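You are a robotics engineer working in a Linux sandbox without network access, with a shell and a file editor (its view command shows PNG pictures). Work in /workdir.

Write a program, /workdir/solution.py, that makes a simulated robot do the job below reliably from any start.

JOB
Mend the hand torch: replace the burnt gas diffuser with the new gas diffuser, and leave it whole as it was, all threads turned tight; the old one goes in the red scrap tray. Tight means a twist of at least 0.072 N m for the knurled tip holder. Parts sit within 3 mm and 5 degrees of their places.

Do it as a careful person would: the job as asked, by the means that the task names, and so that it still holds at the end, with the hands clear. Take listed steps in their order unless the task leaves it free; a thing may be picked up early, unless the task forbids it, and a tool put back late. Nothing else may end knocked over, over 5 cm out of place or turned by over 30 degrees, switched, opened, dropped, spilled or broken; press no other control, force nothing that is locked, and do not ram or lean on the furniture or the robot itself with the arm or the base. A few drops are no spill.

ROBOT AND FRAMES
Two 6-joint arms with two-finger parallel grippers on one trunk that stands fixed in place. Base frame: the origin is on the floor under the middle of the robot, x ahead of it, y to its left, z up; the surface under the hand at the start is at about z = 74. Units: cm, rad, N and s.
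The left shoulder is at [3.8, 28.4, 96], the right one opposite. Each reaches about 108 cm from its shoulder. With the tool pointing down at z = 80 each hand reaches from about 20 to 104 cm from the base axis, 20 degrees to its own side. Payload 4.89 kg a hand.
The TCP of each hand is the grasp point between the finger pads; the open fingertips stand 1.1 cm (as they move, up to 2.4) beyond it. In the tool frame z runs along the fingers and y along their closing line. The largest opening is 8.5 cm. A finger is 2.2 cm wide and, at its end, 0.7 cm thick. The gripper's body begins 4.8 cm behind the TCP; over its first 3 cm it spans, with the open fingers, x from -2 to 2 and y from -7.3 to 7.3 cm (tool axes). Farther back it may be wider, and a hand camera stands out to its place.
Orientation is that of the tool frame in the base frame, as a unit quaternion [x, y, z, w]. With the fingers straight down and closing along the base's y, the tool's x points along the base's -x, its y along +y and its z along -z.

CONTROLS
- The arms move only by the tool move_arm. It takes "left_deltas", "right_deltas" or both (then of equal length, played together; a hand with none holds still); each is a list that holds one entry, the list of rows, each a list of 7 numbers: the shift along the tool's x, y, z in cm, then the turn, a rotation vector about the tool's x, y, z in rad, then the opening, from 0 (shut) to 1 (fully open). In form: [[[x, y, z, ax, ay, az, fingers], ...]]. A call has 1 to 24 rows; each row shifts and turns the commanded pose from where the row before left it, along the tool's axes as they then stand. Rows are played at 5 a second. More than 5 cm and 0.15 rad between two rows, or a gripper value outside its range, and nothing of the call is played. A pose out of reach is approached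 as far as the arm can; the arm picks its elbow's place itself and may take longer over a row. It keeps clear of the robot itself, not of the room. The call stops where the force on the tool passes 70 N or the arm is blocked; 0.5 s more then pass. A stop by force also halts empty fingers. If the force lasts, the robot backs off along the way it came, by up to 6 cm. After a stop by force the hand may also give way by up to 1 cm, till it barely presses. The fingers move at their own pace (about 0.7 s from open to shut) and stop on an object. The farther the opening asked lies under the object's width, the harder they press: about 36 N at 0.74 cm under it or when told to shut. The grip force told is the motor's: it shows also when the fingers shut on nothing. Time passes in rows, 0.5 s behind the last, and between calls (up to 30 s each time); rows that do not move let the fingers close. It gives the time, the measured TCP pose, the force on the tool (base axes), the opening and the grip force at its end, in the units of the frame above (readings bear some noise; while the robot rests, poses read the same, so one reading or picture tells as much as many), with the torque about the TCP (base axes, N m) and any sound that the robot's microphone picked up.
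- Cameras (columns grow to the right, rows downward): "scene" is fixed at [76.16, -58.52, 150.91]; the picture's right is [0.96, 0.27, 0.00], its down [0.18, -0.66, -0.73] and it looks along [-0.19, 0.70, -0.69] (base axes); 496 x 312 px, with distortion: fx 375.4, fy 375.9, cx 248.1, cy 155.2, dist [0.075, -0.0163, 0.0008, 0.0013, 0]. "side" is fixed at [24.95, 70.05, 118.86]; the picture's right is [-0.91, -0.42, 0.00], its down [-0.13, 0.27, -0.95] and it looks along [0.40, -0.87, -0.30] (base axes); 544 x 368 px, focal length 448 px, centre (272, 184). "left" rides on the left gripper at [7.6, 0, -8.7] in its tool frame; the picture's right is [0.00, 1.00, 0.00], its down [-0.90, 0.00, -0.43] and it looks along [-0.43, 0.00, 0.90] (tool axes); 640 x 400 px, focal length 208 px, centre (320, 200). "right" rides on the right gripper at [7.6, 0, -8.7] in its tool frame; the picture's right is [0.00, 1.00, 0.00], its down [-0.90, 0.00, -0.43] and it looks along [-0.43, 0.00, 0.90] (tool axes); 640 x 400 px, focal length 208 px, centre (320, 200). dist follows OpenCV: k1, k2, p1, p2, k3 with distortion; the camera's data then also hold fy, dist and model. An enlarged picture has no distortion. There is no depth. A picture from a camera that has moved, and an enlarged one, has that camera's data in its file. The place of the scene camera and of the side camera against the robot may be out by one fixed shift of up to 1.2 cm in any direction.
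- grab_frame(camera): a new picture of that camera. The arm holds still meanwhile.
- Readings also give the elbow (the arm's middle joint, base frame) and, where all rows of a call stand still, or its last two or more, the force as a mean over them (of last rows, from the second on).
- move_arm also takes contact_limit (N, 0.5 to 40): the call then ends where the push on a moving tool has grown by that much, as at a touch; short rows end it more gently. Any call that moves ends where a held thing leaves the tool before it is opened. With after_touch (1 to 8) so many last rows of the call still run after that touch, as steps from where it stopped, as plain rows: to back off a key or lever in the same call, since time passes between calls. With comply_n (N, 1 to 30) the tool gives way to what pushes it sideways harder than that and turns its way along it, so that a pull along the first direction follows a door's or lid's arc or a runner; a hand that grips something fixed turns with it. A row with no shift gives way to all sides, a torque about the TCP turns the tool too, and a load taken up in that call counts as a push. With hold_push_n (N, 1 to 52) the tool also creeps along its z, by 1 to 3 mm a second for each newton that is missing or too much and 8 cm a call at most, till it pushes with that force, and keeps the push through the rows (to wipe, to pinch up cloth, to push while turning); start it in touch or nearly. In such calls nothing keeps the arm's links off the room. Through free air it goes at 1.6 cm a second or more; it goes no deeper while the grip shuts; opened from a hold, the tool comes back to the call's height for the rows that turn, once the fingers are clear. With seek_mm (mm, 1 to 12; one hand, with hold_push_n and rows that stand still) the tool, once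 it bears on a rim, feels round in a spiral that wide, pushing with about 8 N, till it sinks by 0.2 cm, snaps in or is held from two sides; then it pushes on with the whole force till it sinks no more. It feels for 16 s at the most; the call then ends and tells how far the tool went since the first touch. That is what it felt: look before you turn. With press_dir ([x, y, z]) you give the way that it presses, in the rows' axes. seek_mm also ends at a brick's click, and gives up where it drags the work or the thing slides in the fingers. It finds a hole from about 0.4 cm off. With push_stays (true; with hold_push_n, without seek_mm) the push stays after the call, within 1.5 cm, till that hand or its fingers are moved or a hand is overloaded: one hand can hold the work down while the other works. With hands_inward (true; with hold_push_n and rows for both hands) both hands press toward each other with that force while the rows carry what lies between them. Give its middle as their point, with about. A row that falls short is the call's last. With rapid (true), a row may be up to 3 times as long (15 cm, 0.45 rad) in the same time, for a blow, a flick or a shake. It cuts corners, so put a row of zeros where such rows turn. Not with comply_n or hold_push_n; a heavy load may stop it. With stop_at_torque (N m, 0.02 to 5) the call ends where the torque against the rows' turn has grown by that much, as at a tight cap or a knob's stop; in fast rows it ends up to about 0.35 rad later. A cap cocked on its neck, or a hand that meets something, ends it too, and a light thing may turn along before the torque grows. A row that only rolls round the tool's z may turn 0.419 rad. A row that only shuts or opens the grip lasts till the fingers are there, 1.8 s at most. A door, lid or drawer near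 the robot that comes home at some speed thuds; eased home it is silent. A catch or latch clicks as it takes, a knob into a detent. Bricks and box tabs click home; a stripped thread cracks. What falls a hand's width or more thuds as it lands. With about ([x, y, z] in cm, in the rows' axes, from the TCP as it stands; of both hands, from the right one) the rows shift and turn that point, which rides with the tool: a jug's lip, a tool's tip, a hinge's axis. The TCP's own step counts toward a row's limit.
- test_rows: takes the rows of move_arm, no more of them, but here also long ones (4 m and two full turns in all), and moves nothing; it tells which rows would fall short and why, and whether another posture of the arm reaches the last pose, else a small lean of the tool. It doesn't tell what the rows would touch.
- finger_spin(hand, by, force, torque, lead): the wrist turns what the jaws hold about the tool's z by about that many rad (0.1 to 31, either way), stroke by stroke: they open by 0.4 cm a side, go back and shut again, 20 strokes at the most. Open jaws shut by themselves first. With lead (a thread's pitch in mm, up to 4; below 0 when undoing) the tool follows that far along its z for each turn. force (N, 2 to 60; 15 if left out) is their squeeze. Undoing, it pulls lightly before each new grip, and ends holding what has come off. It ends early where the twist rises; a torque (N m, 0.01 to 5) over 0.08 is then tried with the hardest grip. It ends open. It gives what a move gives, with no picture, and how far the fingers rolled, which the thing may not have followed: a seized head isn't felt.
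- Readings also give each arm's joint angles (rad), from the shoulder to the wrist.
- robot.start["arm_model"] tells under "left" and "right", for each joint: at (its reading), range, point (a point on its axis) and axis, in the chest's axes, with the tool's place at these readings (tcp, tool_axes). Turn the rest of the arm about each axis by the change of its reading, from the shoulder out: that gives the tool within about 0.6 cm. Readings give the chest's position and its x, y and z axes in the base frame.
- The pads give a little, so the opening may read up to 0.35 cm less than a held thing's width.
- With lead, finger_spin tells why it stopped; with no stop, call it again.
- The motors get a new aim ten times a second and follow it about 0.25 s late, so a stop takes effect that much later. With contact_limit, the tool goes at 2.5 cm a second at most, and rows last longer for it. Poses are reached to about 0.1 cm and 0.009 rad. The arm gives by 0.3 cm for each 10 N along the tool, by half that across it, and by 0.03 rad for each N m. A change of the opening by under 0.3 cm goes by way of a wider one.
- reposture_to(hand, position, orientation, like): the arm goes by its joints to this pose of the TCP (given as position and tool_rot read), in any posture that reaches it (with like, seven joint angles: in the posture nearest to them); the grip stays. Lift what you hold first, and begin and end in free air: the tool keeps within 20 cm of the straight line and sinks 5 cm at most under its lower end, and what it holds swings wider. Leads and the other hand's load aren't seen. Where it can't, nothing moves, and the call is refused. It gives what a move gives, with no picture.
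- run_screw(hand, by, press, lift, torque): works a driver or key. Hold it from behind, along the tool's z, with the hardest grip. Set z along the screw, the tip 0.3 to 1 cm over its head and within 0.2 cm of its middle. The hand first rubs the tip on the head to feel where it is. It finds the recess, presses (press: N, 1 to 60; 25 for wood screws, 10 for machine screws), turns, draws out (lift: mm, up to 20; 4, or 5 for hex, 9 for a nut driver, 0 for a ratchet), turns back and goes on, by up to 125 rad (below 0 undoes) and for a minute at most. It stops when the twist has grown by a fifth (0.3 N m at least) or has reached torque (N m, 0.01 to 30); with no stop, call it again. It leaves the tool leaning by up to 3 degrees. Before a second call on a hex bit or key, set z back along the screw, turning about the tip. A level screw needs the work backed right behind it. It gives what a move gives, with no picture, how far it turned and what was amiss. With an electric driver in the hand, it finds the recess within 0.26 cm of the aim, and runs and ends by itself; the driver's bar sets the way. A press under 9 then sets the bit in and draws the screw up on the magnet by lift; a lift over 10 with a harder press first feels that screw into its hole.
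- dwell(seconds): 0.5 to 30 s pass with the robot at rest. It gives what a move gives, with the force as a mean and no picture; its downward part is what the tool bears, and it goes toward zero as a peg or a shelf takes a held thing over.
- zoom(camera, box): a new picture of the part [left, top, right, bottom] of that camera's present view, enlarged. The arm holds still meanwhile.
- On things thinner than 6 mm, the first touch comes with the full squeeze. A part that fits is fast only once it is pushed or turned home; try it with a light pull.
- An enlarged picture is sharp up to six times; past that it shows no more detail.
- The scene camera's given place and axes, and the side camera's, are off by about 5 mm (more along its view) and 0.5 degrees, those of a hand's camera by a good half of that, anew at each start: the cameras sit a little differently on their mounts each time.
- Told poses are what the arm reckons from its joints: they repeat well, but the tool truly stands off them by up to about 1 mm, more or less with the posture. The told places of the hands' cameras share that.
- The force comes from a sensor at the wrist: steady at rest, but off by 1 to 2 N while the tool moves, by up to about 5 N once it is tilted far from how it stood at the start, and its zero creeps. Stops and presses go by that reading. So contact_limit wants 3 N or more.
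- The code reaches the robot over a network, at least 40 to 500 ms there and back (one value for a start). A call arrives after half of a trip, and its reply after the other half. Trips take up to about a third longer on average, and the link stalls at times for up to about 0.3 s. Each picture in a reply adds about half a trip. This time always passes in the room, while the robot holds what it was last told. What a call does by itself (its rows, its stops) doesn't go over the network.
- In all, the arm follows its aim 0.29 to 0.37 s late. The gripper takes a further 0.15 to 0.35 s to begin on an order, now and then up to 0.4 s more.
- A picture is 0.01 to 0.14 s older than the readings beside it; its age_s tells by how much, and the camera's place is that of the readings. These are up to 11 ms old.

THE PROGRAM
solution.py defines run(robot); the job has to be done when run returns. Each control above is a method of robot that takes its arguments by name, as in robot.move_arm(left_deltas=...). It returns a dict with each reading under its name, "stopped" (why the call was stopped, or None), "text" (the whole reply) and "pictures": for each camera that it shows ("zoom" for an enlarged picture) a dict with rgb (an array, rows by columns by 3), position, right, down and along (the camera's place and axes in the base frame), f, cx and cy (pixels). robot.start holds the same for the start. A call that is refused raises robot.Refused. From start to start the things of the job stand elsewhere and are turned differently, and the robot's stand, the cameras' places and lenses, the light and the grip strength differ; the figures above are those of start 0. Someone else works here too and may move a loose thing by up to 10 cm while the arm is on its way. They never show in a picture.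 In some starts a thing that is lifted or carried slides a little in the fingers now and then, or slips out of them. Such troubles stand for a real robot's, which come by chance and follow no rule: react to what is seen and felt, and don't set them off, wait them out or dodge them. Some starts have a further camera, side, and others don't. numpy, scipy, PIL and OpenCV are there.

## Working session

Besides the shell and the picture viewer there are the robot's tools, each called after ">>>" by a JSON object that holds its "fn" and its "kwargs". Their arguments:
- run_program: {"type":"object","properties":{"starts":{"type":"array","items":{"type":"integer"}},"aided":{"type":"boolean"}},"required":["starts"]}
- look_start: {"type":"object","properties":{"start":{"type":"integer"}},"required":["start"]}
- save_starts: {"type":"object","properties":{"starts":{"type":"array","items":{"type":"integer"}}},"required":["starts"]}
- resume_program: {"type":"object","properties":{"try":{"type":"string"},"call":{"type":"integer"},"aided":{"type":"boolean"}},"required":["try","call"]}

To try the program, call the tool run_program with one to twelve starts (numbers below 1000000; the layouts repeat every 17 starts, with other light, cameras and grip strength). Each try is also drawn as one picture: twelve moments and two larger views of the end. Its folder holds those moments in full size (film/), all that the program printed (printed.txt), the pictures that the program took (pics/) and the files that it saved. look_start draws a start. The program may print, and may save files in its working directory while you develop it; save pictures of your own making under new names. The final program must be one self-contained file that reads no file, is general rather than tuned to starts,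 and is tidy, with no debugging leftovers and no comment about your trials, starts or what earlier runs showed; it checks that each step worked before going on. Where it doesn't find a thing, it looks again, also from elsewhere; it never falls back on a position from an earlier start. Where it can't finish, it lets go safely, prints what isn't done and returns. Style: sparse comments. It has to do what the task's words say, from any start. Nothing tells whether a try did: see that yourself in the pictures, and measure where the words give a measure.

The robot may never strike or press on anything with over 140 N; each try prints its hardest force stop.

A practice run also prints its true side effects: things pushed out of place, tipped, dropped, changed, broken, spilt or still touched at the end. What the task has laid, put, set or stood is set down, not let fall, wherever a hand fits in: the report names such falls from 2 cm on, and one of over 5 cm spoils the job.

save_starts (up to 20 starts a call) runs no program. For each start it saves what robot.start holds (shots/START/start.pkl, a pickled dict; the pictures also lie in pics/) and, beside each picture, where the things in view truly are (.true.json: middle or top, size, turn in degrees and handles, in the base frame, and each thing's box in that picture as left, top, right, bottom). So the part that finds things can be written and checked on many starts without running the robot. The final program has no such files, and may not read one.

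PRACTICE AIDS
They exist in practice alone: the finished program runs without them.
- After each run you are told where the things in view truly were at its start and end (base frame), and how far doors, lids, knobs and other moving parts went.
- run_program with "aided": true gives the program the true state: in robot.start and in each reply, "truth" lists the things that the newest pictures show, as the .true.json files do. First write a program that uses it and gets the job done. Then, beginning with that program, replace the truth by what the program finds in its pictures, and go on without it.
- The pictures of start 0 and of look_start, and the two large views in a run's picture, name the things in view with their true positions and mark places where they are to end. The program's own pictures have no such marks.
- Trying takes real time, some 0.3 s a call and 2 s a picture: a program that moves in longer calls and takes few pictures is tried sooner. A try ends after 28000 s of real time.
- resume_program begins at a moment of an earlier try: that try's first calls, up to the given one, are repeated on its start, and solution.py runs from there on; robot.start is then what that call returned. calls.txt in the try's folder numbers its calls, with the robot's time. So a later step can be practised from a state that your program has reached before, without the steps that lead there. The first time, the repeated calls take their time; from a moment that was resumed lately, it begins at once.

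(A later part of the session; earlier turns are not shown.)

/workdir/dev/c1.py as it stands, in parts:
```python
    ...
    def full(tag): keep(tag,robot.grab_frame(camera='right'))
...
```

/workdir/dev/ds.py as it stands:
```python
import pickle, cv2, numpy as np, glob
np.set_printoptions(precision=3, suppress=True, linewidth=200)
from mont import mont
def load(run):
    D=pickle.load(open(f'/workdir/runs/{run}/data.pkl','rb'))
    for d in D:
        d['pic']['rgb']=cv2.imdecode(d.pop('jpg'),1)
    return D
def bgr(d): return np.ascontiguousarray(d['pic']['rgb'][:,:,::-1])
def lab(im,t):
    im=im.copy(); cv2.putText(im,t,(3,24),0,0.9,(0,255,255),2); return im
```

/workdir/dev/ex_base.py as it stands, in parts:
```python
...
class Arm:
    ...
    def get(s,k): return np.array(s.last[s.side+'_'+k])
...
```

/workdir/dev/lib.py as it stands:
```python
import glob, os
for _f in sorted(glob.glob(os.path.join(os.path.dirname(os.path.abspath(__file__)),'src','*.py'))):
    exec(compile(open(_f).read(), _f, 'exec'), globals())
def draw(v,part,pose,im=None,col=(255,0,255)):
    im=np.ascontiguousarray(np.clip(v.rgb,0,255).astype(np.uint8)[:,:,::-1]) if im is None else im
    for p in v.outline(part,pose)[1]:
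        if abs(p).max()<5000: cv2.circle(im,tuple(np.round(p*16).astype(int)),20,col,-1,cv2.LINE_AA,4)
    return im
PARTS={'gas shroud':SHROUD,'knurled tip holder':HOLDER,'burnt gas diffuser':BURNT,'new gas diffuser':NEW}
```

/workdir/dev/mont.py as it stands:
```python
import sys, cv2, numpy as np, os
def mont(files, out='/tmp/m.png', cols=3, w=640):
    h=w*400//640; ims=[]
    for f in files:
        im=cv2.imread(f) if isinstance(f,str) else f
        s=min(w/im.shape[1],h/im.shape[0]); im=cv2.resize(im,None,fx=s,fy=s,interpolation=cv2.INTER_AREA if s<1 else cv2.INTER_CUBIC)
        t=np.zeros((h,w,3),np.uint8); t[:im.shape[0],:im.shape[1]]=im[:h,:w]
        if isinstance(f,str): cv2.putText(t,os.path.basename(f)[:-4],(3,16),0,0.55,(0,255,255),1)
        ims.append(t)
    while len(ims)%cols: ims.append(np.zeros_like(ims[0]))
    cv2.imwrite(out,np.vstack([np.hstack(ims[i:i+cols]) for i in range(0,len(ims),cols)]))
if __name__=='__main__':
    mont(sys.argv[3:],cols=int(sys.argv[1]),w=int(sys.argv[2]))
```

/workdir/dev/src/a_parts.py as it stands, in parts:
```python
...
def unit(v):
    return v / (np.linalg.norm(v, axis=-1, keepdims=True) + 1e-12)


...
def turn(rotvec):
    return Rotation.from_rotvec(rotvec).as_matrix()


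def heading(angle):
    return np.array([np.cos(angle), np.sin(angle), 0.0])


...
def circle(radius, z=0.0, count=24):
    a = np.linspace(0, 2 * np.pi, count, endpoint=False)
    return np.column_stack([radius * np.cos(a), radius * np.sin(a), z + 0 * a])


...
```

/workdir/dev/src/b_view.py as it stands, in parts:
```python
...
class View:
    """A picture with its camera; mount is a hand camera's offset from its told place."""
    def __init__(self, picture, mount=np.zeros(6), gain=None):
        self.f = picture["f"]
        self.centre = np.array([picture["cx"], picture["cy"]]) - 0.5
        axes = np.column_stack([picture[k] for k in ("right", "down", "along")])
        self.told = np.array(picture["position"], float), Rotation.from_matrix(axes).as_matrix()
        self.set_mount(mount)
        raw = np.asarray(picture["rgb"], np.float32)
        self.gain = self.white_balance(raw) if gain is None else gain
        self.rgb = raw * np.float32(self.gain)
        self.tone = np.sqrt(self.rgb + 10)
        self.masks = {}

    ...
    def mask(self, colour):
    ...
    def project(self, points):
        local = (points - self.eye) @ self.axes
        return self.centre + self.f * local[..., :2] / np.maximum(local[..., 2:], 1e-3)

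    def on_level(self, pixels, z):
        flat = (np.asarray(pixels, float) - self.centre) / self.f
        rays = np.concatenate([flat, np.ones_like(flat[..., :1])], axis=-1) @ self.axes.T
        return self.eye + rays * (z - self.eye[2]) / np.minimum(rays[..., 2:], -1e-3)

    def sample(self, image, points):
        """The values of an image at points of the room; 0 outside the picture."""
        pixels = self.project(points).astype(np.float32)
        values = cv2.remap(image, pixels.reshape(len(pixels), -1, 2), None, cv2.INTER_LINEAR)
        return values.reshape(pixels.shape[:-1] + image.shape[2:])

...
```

View /tmp/m.png

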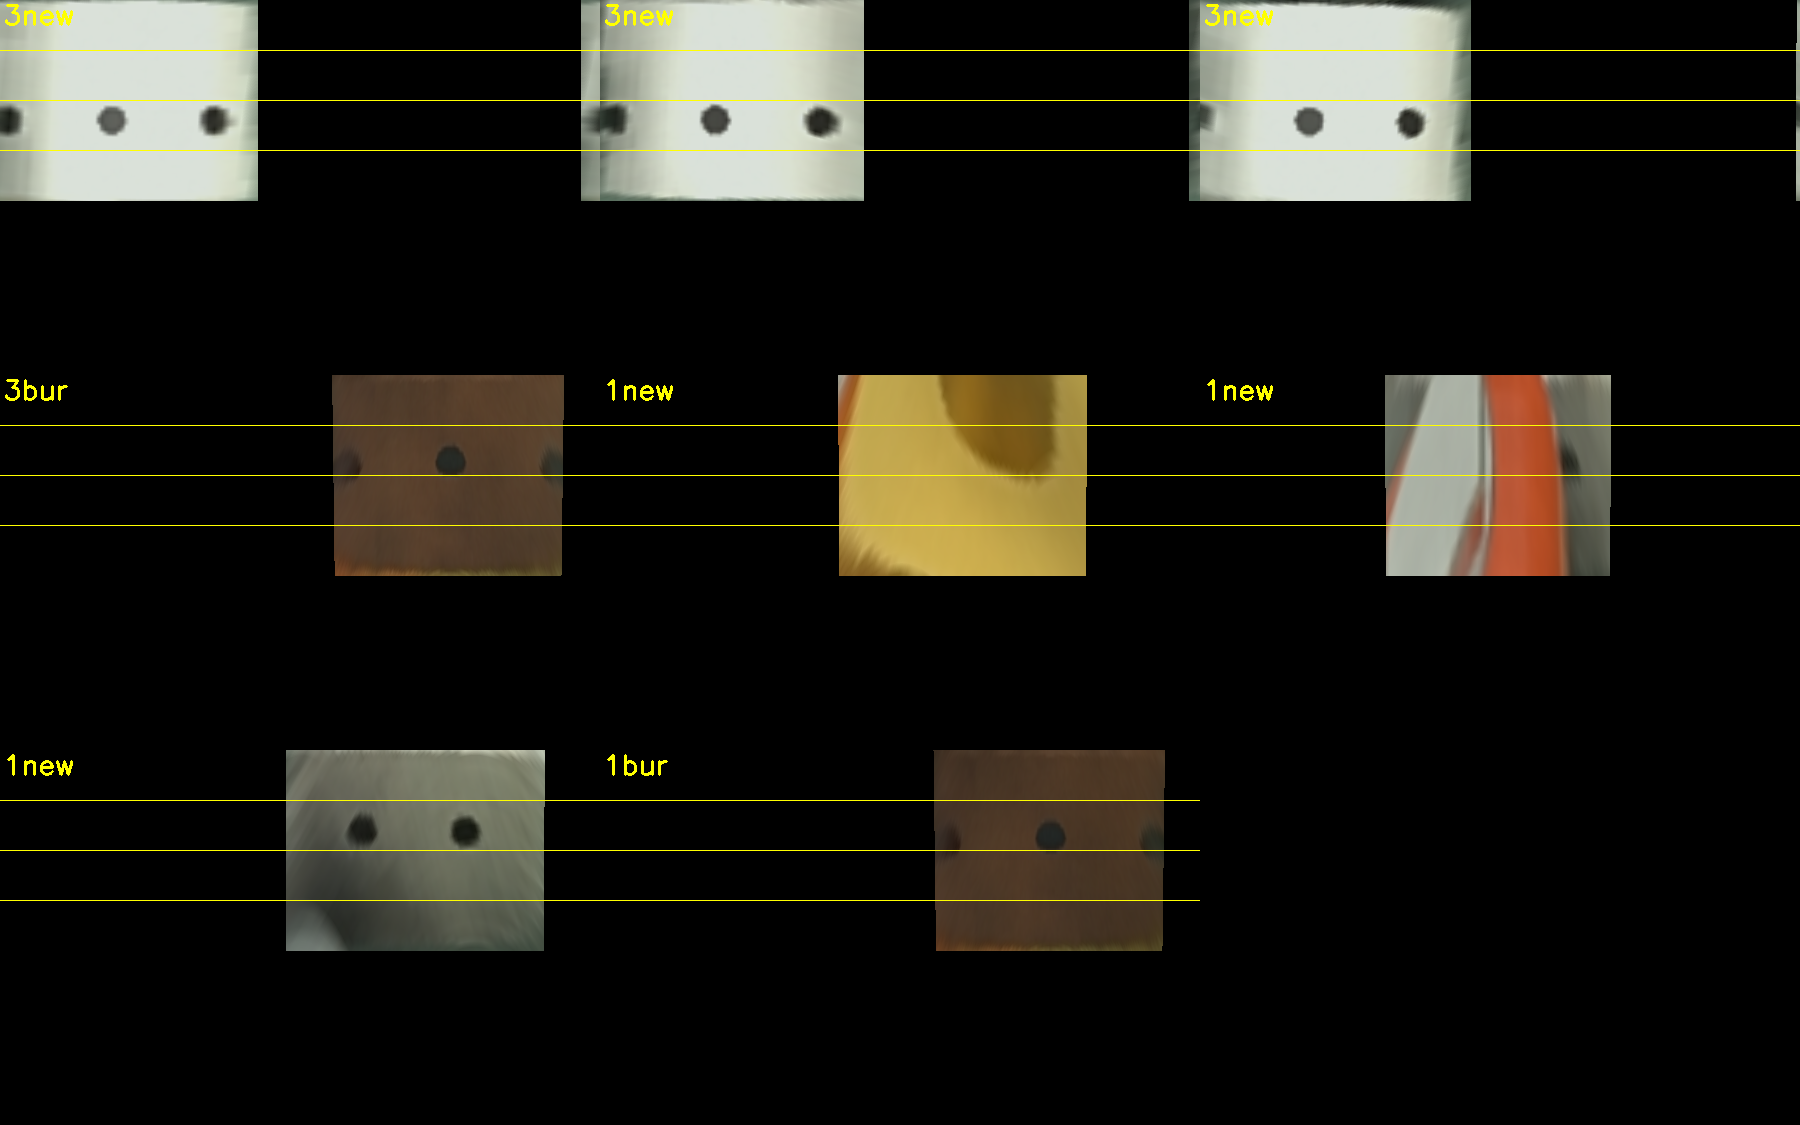

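```bash
cd /workdir/dev; cat > src/c_find.py <<'E'


# ---------------------------------------------------------------- finding the furniture

def oblong(u0, u1, w0, w1, h, count=6):
    """Points along the sides of an oblong at the height h."""
    corners = np.array([[u0, w0, h], [u1, w0, h], [u1, w1, h], [u0, w1, h], [u0, w0, h]])
    return np.vstack([np.linspace(a, b, count, endpoint=False) for a, b in zip(corners, corners[1:])])


def on_leaflet(points):
    """From (height along the face, across, unused) to the leaflet's frame."""
    return np.outer(points[:, 0], LEAFLET_FACE) + points * [0, 1, 0]


LEAFLET_FACE = unit(np.array([13.2, 0, 26.5]))

# Each pattern lists (colour, weight, points); u runs along the thing's heading and h up from the bench.
CRADLE = [("white", 1, oblong(-3.5, 18.5, -3.5, 3.5, 0.6, 8)), ("bench", 1, oblong(-5, 20, -5, 5, 0, 8)),
          ("orange", 1, oblong(4.4, 5.6, -1.5, 1.5, 9.5, 2)), ("orange", 1, oblong(14.4, 15.6, -2.5, 2.5, 7.4, 2)),
          ("red", 1, oblong(10, 13, -1.3, 1.3, 6.5, 2))]
TRAY = [("red", 1, oblong(-5.2, 5.2, -3.7, 3.7, 0.5)), ("red", 1, oblong(-5.7, 5.7, -4.2, 4.2, 2.5)),
        ("red", -1, oblong(-6.6, 6.6, -5.1, 5.1, 2.5)), ("bench", 1, oblong(-7.5, 7.5, -6, 6, 0))]
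PEG_PLATE = [("blue", 1, oblong(-8.6, 8.6, -2.1, 2.1, 0.8)), ("blue", -1, oblong(-9.5, 9.5, -3, 3, 0.8)),
             ("blue", -0.2, circle(0.7, 2.8, 8) + [6, 0, 0])]
LEAFLET = [("white", 2, on_leaflet(oblong(0.6, 20, -20.4, 20.4, 0, 14))),
           ("white", -1, on_leaflet(oblong(-0.8, 14, -21.8, 21.8, 0, 14))),
           ("bench", 1, np.linspace([-1.2, -20, 0], [-1.2, 20, 0], 20))]


@dataclass
class Place:
    """Where a thing stands on the bench."""
    origin: np.ndarray
    yaw: float

    def to_base(self, points):
        return self.origin + np.asarray(points, float) @ turn(self.yaw * UP).T


def pattern_scores(views, pattern, places, level):
    """How well each (x, y, yaw) of places fits the pictures, up to 1."""
    x, y, yaw = places.T[:, :, None]
    total = 0
    for colour, weight, points in pattern:
        u, w, h = points.T
        spots = np.stack([x + u * np.cos(yaw) - w * np.sin(yaw), y + u * np.sin(yaw) + w * np.cos(yaw),
                          level + h + 0 * x], axis=-1)
        total = total + weight * np.mean([view.sample(view.mask(colour), spots) for view in views], axis=(0, 2))
    return total / sum(max(weight, 0) for _, weight, _ in pattern)


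def find_place(views, pattern, level):
    """The place on the bench that fits a pattern best, and its score."""
    grid = np.array(list(product(np.arange(26, 104, 2.0), np.arange(-50, 50, 2.0))))
    places = np.concatenate([np.column_stack([grid, np.full(len(grid), yaw)])
                             for yaw in np.radians(np.arange(0, 360, 12))])
    steps = np.array(list(product((-1, 0, 1), repeat=3)))
    for step, keep in ((1.0, 60), (0.6, 30), (0.4, 10), (0.25, 5), (0.15, 3), (0.0, 1)):
        scores = np.concatenate([pattern_scores(views, pattern, places[k:k + 5000], level)
                                 for k in range(0, len(places), 5000)])
        best = places[np.argsort(-scores)[:keep]]
        places = np.unique((best[:, None] + steps * [step, step, 0.08 * step]).reshape(-1, 3).round(4), axis=0)
    return Place(np.array([*best[0, :2], level]), best[0, 2]), float(scores.max())
E
cat > t_survey.py <<'E'
from ds import *
from lib import *
import json,time,sys
def truth_of(i):
    T={}
    for f in glob.glob(f'/workdir/shots/{i}/pics/*.true.json'):
        for t in json.load(open(f))['things']: T[t['name']]=t
    return T
ims=[]
for i in (map(int,sys.argv[1:]) if len(sys.argv)>1 else range(17)):
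    s=pickle.load(open(f'/workdir/shots/{i}/start.pkl','rb')); T=truth_of(i)
    V=[View(s['pictures'][c]) for c in ('left','right')]
    t0=time.time(); out=[]; im=np.ascontiguousarray(np.clip(V[1].rgb,0,255).astype(np.uint8)[:,:,::-1]); im=cv2.resize(im,None,fx=2,fy=2)
    S=np.array(T['gas shroud']['centre'])
    ref=dict(C=S,T=np.array(T['red scrap tray']['top']),P=S+[-10.6,-9,0])
    if 'leaflet' in T: ref['L']=np.array(T['leaflet']['centre'])-9.65*heading(np.radians(T['leaflet']['yaw']+90))
    for n,pat in (('C',CRADLE),('T',TRAY),('P',PEG_PLATE),('L',LEAFLET)):
        p,sc=find_place(V,pat,74.)
        out.append(f"{n} {np.round((p.origin-ref.get(n,S))[:2],1)} {(np.degrees(p.yaw)+180)%360-180:.0f} s{sc:.2f}")
        for c,w,pts in pat:
            for q in V[1].project(p.to_base(pts)): cv2.circle(im,tuple(np.round(2*q+.5).astype(int)),2,(255,0,255) if c!='bench' and w>0 else (0,255,255),-1)
    print(i,' | '.join(out),round(time.time()-t0,1))
    ims.append(lab(im[80:600,448:],str(i)))
mont(ims,cols=4,w=480)
E
python3 t_survey.py
```

```text
0 C [-0.5  0. ] 91 s0.75 | T [-0.1  0.2] 90 s0.90 | P [-0.   0.2] 91 s0.99 | L [16.7 -1.4] -4 s0.74 2.2
1 C [ 0.  -0.4] 90 s0.68 | T [ 0.3 -0.7] 90 s0.85 | P [ 0.2 -0.2] 90 s1.00 | L [ 0.6 -0.1] -2 s0.83 2.3
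2 C [-0.7 -0.2] 90 s0.67 | T [-0.3 -0.2] -90 s0.86 | P [-0.1 -0.4] 89 s0.81 | L [ 14.  -12.4] -13 s0.64 1.9
3 C [-0.7 -0.4] 91 s0.71 | T [-0.6 -0.3] 89 s0.87 | P [-0.4 -0.2] 90 s0.97 | L [ 11.  -14.2] 1 s0.64 2.0
4 C [-0.3  0. ] 91 s0.70 | T [-0.2  0.3] -87 s0.82 | P [0.  0.3] 90 s0.99 | L [ 12.2 -16.8] 16 s0.76 2.0
5 C [-0.1 -0.6] 90 s0.72 | T [ 0.4 -0.6] -90 s0.91 | P [ 0.3 -0.2] 90 s0.93 | L [7.7 1.8] -5 s0.75 2.0
6 C [-0.5 -0.2] 91 s0.72 | T [-0.1  0.2] 89 s0.80 | P [-0.3 -0.2] 90 s0.79 | L [17.6  0.5] -1 s0.57 2.3
7 C [-0.1  0.5] 91 s0.71 | T [-0.1  0.1] 91 s0.90 | P [0.1 5.8] 89 s0.47 | L [-3.2 -0.4] 2 s0.57 2.2
8 C [ 0.1 -0.2] 91 s0.69 | T [0.4 0.3] 90 s0.85 | P [ 0.3 -0.2] 90 s0.89 | L [15.5 -2. ] -3 s0.74 2.0
9 C [ 0.1 -0.4] 90 s0.70 | T [ 0.3 -0.6] -91 s0.92 | P [ 0.4 -0.2] 90 s1.00 | L [0.7 0.3] -5 s0.79 1.9
10 C [-0.2 -0.2] 90 s0.73 | T [0.1 0. ] -91 s0.85 | P [0.  0.2] 90 s0.94 | L [0.2 0.1] -1 s0.72 2.2
11 C [-0.2  0. ] 90 s0.70 | T [-0.1 -0.2] 91 s0.86 | P [0.5 0.2] -83 s0.51 | L [13.8 -3. ] -3 s0.60 2.6
12 C [-0.1 -0.2] 90 s0.60 | T [-0.1 -0.2] -90 s0.83 | P [-0.4  0. ] 83 s0.63 | L [16.8 -9.4] -1 s0.73 1.9
13 C [-0.2 -0.1] 90 s0.75 | T [ 0.1 -0.1] 90 s0.93 | P [0.1 0. ] 90 s1.00 | L [ 0.2 -0.2] -7 s0.82 1.8
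14 C [ 0.5 -0.2] 92 s0.66 | T [0.  0.5] -89 s0.85 | P [ 0.1 -0.4] 90 s0.68 | L [15.2 -8.4] -7 s0.84 1.9
15 C [-0.7 -0.2] 91 s0.73 | T [-0.3  0. ] 90 s0.89 | P [-1.   0.1] 83 s0.64 | L [14.  -0.3] 5 s0.71 2.2
16 C [-0.1 -0.2] 91 s0.70 | T [ 0.  -0.2] -89 s0.84 | P [-0.2  0.2] 90 s0.83 | L [ 15.  -13.8] 2 s0.79 2.1
```

View /tmp/m.png

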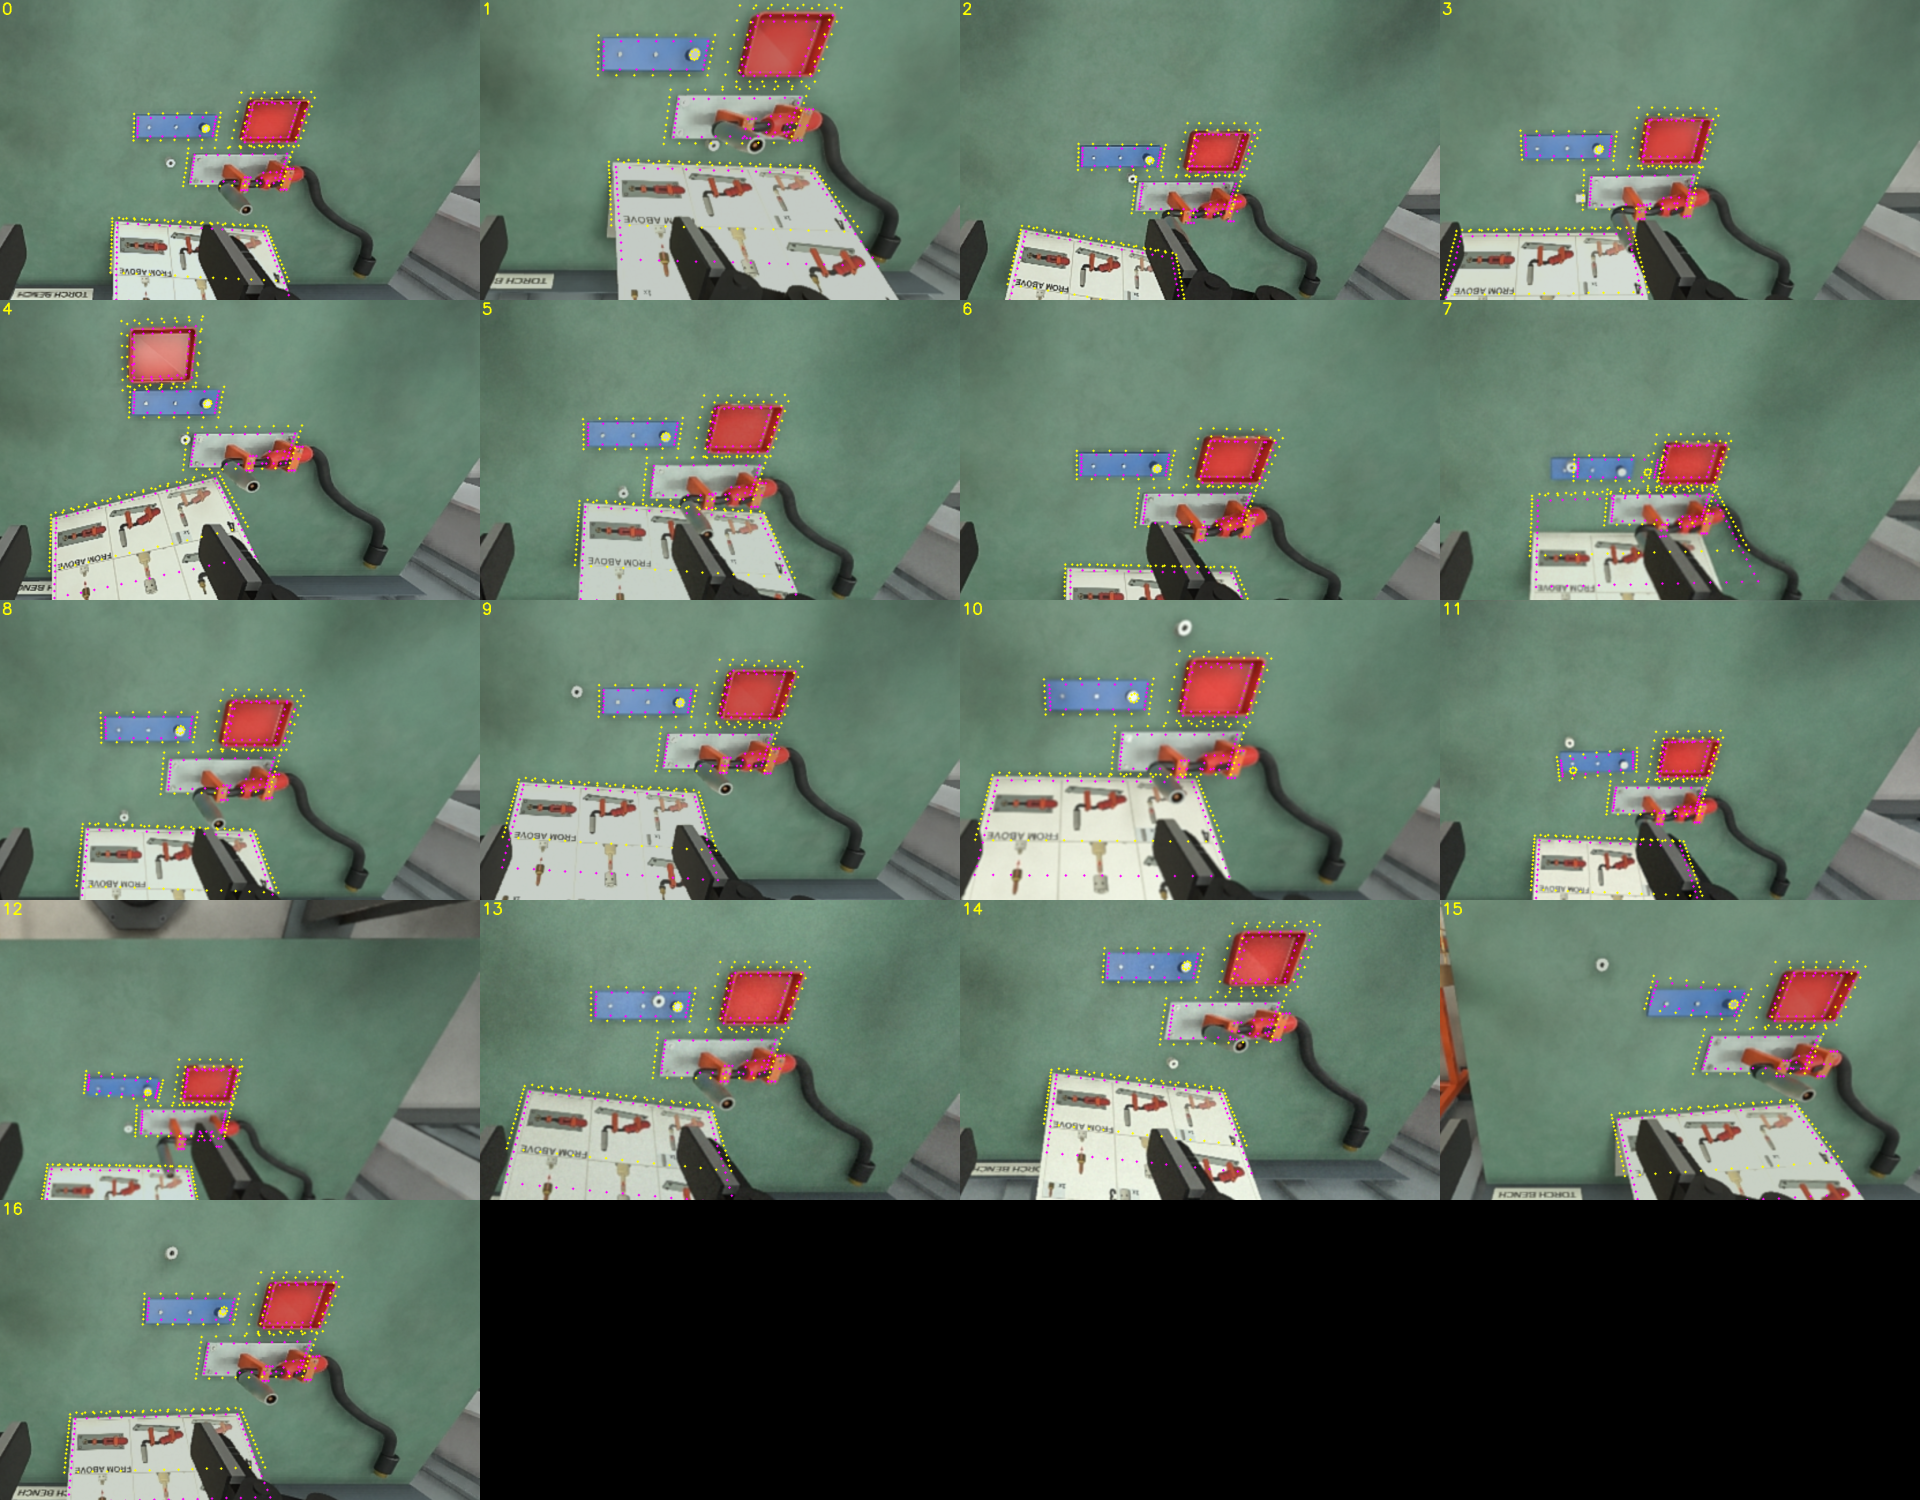

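```bash
cd /workdir/dev; python3 - <<'E'
import re
p='src/c_find.py'; s=open(p).read()
a=s.index('def oblong'); 
s=s[:a]+'''def oblong(u0, u1, w0, w1, h, count=6):
    """Points along the sides of an oblong at the height h; the side at u1 comes last."""
    corners = np.array([[u1, w1, h], [u0, w1, h], [u0, w0, h], [u1, w0, h], [u1, w1, h]])
    return np.vstack([np.linspace(a, b, count, endpoint=False) for a, b in zip(corners, corners[1:])])


def on_leaflet(points):
    """Fold flat points up onto the leaflet's sloping face."""
    return np.outer(points[:, 0], LEAFLET_FACE) + points * [0, 1, 0]


LEAFLET_FACE = unit(np.array([13.2, 0, 26.5]))

# Each pattern lists (colour, weight, points); the points' first axis is the thing's heading.
CRADLE = [("white", 1, oblong(-3.5, 18.5, -3.5, 3.5, 0.6, 8)), ("bench", 1, oblong(-4.6, 19.6, -4.6, 4.6, 0.3, 8)),
          ("orange", 1, oblong(4.4, 5.6, -1.5, 1.5, 9.5, 2)), ("orange", 1, oblong(14.4, 15.6, -2.5, 2.5, 7.4, 2)),
          ("red", 1, oblong(10, 13, -1.3, 1.3, 6.5, 2))]
TRAY = [("red", 1, oblong(-4, 4, -2.5, 2.5, 0.5, 3)), ("red", 1, oblong(-5.7, 5.7, -4.2, 4.2, 2.5)),
        ("red", -1, oblong(-6.6, 6.6, -5.1, 5.1, 2.5)), ("bench", 0.5, oblong(-7.5, 7.5, -6, 6, 0, 3))]
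PEG_PLATE = [("blue", 1, oblong(-8.6, 8.6, -2.1, 2.1, 0.8)), ("blue", 0.5, oblong(-7.5, 4, -1, 1, 0.8, 4)),
             ("blue", -1, oblong(-9.5, 9.5, -3, 3, 0.8)), ("blue", -0.2, circle(0.7, 2.8, 8) + [6, 0, 0])]
LEAFLET = [("white", 2, on_leaflet(oblong(0.6, 14, -20.4, 20.4, 0, 12))),
           ("white", -1, on_leaflet(oblong(-0.8, 14, -21.8, 21.8, 0, 12)[:36])),
           ("bench", 0.5, np.linspace([-1.2, -20, 0], [-1.2, 20, 0], 12))]


@dataclass
class Place:
    """Where a thing stands on the bench."""
    origin: np.ndarray
    yaw: float

    def to_base(self, points):
        return self.origin + np.asarray(points, float) @ turn(self.yaw * UP).T


def pattern_scores(views, pattern, places, level, blur_cm):
    """How well each (x, y, yaw) of places fits the pictures, up to 1."""
    scores = np.zeros(len(places))
    for view, (colour, weight, points) in product(views, pattern):
        mask = cv2.GaussianBlur(view.mask(colour), (0, 0), blur_cm * view.f / (view.eye[2] - level))
        u, w, h = points.T
        for k in range(0, len(places), 10000):
            x, y, yaw = places[k:k + 10000].T[:, :, None]
            cos, sin = np.cos(yaw), np.sin(yaw)
            spots = np.stack([x + u * cos - w * sin, y + u * sin + w * cos, level + h + 0 * x], axis=-1)
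            scores[k:k + 10000] += weight * view.sample(mask, spots).mean(axis=1)
    return scores / len(views) / sum(max(weight, 0) for _, weight, _ in pattern)


def find_place(views, pattern, level):
    """The place on the bench that fits a pattern best, and its score."""
    places = np.array(list(product(np.arange(26, 104, 2.0), np.arange(-50, 50, 2.0), np.radians(range(0, 360, 10)))))
    steps = np.array(list(product((-1, 0, 1), repeat=3))) * [1, 1, 0.08]
    for step, keep in ((1.0, 150), (0.6, 80), (0.4, 40), (0.25, 20), (0.15, 5), (0.1, 1)):
        scores = pattern_scores(views, pattern, places, level, step)
        best = places[np.argsort(-scores)[:keep]]
        places = np.unique((best[:, None] + step * steps).reshape(-1, 3).round(4), axis=0)
    return Place(np.array([*best[0, :2], level]), best[0, 2]), float(scores.max())
'''
open(p,'w').write(s)
p='src/b_view.py'; s=open(p).read()
s=s.replace("self.rgb = raw * np.float32(self.gain)","self.rgb = np.minimum(raw * self.gain, 255 * self.gain.min()).astype(np.float32)")
open(p,'w').write(s)
E
python3 t_survey.py
```

```text
0 C [-0.5  0. ] 91 s0.74 | T [-0.2  0.1] -91 s0.90 | P [-0.1  0.2] 90 s0.97 | L [16.9 -1.6] -3 s0.81 2.9
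1 C [-0.  -0.4] 90 s0.66 | T [ 0.3 -0.8] 90 s0.84 | P [ 0.3 -0.2] 90 s0.96 | L [0.5 0. ] -3 s0.97 2.9
2 C [-0.7 -0.2] 90 s0.66 | T [-0.5 -0.2] -90 s0.86 | P [-0.3 -0.4] 89 s0.85 | L [ 14.2 -13. ] -13 s0.71 2.6
3 C [-0.7 -0.4] 91 s0.71 | T [-0.6 -0.4] -90 s0.86 | P [-0.4 -0.2] 90 s0.93 | L [ 11.1 -13.4] -1 s0.64 3.1
4 C [-0.4  0. ] 91 s0.69 | T [-0.1  0.3] 93 s0.84 | P [-0.1  0.2] 89 s0.97 | L [ 12.3 -17. ] 16 s0.87 2.7
5 C [-0.1 -0.6] 90 s0.71 | T [ 0.3 -0.6] 91 s0.92 | P [ 0.3 -0.3] 90 s0.91 | L [7.3 2. ] -5 s0.88 2.6
6 C [-0.5 -0.2] 91 s0.72 | T [-0.3 -1. ] -90 s0.83 | P [-0.3 -0.2] 90 s0.86 | L [17.9  0.5] -1 s0.70 2.9
7 C [-0.1  0.4] 91 s0.70 | T [-0.1  0.2] -90 s0.91 | P [0.1 0.2] 90 s0.91 | L [ 7.2 -0.8] -2 s0.80 3.0
8 C [ 0.1 -0.2] 91 s0.68 | T [ 0.3 -0.4] -90 s0.75 | P [ 0.4 -0.2] 90 s0.91 | L [15.3 -2. ] -2 s0.82 2.9
9 C [ 0.  -0.4] 90 s0.69 | T [ 0.3 -0.6] 92 s0.91 | P [ 0.4 -0.2] 90 s0.96 | L [ 0.7 -0. ] -4 s0.89 3.1
10 C [-0.1 -0.2] 90 s0.71 | T [0. 0.] -92 s0.85 | P [-0.   0.2] 90 s0.91 | L [ 0.1 -0. ] -1 s0.85 3.2
11 C [-0.1  0. ] 90 s0.69 | T [-0.2 -0.2] 90 s0.90 | P [-0.1  0.2] 90 s0.97 | L [13.9 -3.2] -3 s0.67 3.0
12 C [-0.2 -0.2] 90 s0.59 | T [-0.2 -0.2] 90 s0.86 | P [-0.1  0. ] 89 s0.90 | L [17.  -9.2] -1 s0.82 3.1
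13 C [-0.2 -0.2] 90 s0.73 | T [ 0.2 -0.2] 90 s0.94 | P [0.2 0. ] 90 s0.92 | L [0.3 0.1] -8 s0.85 3.0
14 C [ 0.5 -0.2] 92 s0.64 | T [0.  0.2] 91 s0.85 | P [ 0.1 -0.4] 90 s0.78 | L [15.1 -8.4] -7 s0.94 3.1
15 C [-0.7 -0.2] 90 s0.72 | T [-0.4  0. ] 91 s0.90 | P [-0.3  0. ] 90 s0.99 | L [14.1 -0.2] 6 s0.79 3.6
16 C [-0.1 -0.2] 92 s0.68 | T [ 0.  -0.2] 90 s0.83 | P [-0.1  0.2] 90 s0.84 | L [ 15.  -13.8] 2 s0.85 3.6
```

View /tmp/m.png

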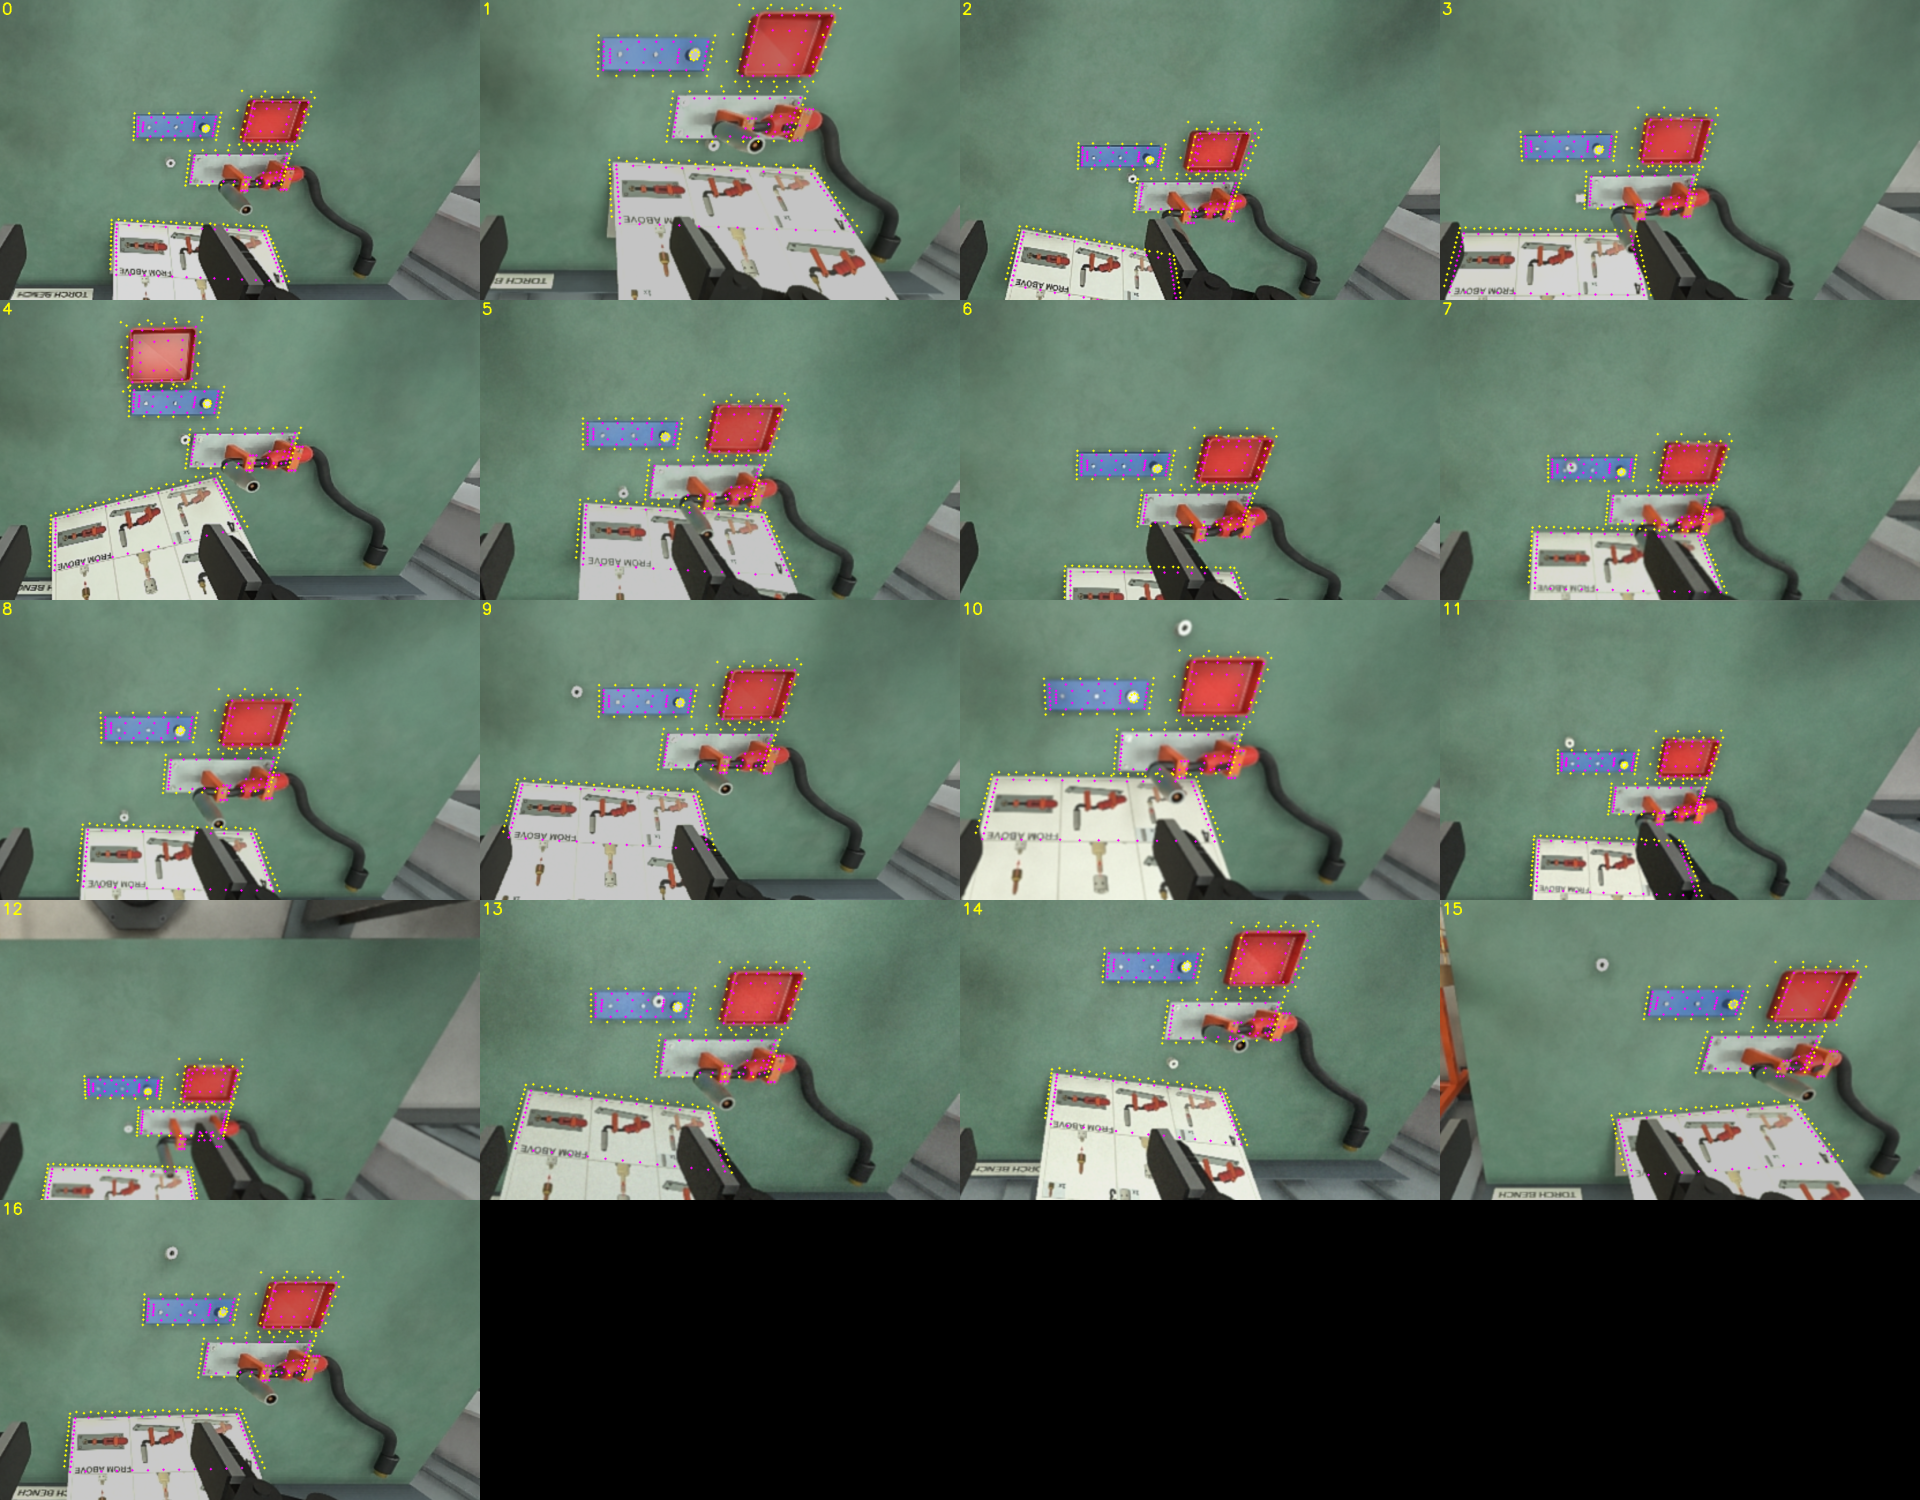

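```bash
cd /workdir/dev; python3 - <<'E'
from ds import *
from lib import *
for i,(ox,oy),pts in ((1,(480,0),[(822,122,3),(832,145,1.5),(850,172,1.2),(880,195,1.2),(888,215,1.2),(886,250,1.2)]),(4,(0,300),[(312,456,3),(325,478,1.5),(340,497,1.2),(368,515,1.2),(377,535,1.2),(376,560,1.2)])):
    s=pickle.load(open(f'/workdir/shots/{i}/start.pkl','rb')); v=View(s['pictures']['right']); p,_=find_place([v],CRADLE,74.)
    for x,y,h in pts:
        P=v.on_level([224+(x-ox)*416/480,40+(y-oy)*260/300],74+h); print(i,((P-p.origin)@turn(p.yaw*UP)).round(1))
s=pickle.load(open(f'/workdir/shots/0/start.pkl','rb')); print(s['arm_model']['right']); print([k for k in s])
E
```

```text
1 [22.1 -0.4  3. ]
1 [27.3 -5.1  1.5]
1 [ 33.8 -10.9   1.2]
1 [ 42.7 -16.2   1.2]
1 [ 47.1 -21.3   1.2]
1 [ 51.9 -31.2   1.2]
4 [22.2 -1.2  3. ]
4 [28.5 -7.2  1.5]
4 [ 34.4 -12.5   1.2]
4 [ 43.6 -17.9   1.2]
4 [ 48.8 -24.3   1.2]
4 [ 52.5 -33.    1.2]
{'at': [0.11257, -0.0473, 0.0, 1.45386, 1.40674, 1.57097, 0.11397], 'range': [[-2.96706, 2.96706], [-1.65806, 1.95477], [0.0, 0.0], [0.03491, 2.86234], [-1.15192, 4.76475], [-2.96706, 2.96706], [-3.05433, 3.05433]], 'point': [[6.0, -42.0, 0.0], [4.45, -28.29, 0.0], [4.45, -28.29, 0.0], [3.93, -41.53, 42.45], [42.35, -37.18, 48.86], [40.93, -24.56, 48.86], [50.87, -23.44, 38.86]], 'axis': [[0.0, 0.0, 1.0], [-0.1124, 0.9937, 0.0], [0.0, 0.0, 0.0], [-0.1124, 0.9937, 0.0], [0.1124, -0.9937, 0.0], [-0.9937, -0.1124, -0.0001], [0.0001, -0.0002, -1.0]], 'slides': [False, False, False, False, False, False, False], 'tcp': [50.87, -23.45, 24.66], 'tool_axes': [[-1.0, 0.0013, -0.0001], [0.0013, 1.0, -0.0002], [0.0001, -0.0002, -1.0]]}
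['stopped', 'text', 'time_s', 'left_position', 'left_tool_rot', 'left_ft_force', 'left_moment', 'left_opening', 'left_grasp_force', 'left_joint angles', 'left_elbow', 'right_position', 'right_tool_rot', 'right_ft_force', 'right_moment', 'right_opening', 'right_grasp_force', 'right_joint angles', 'right_elbow', 'chest position', 'chest axes', 'pictures', 'arm_model']
```

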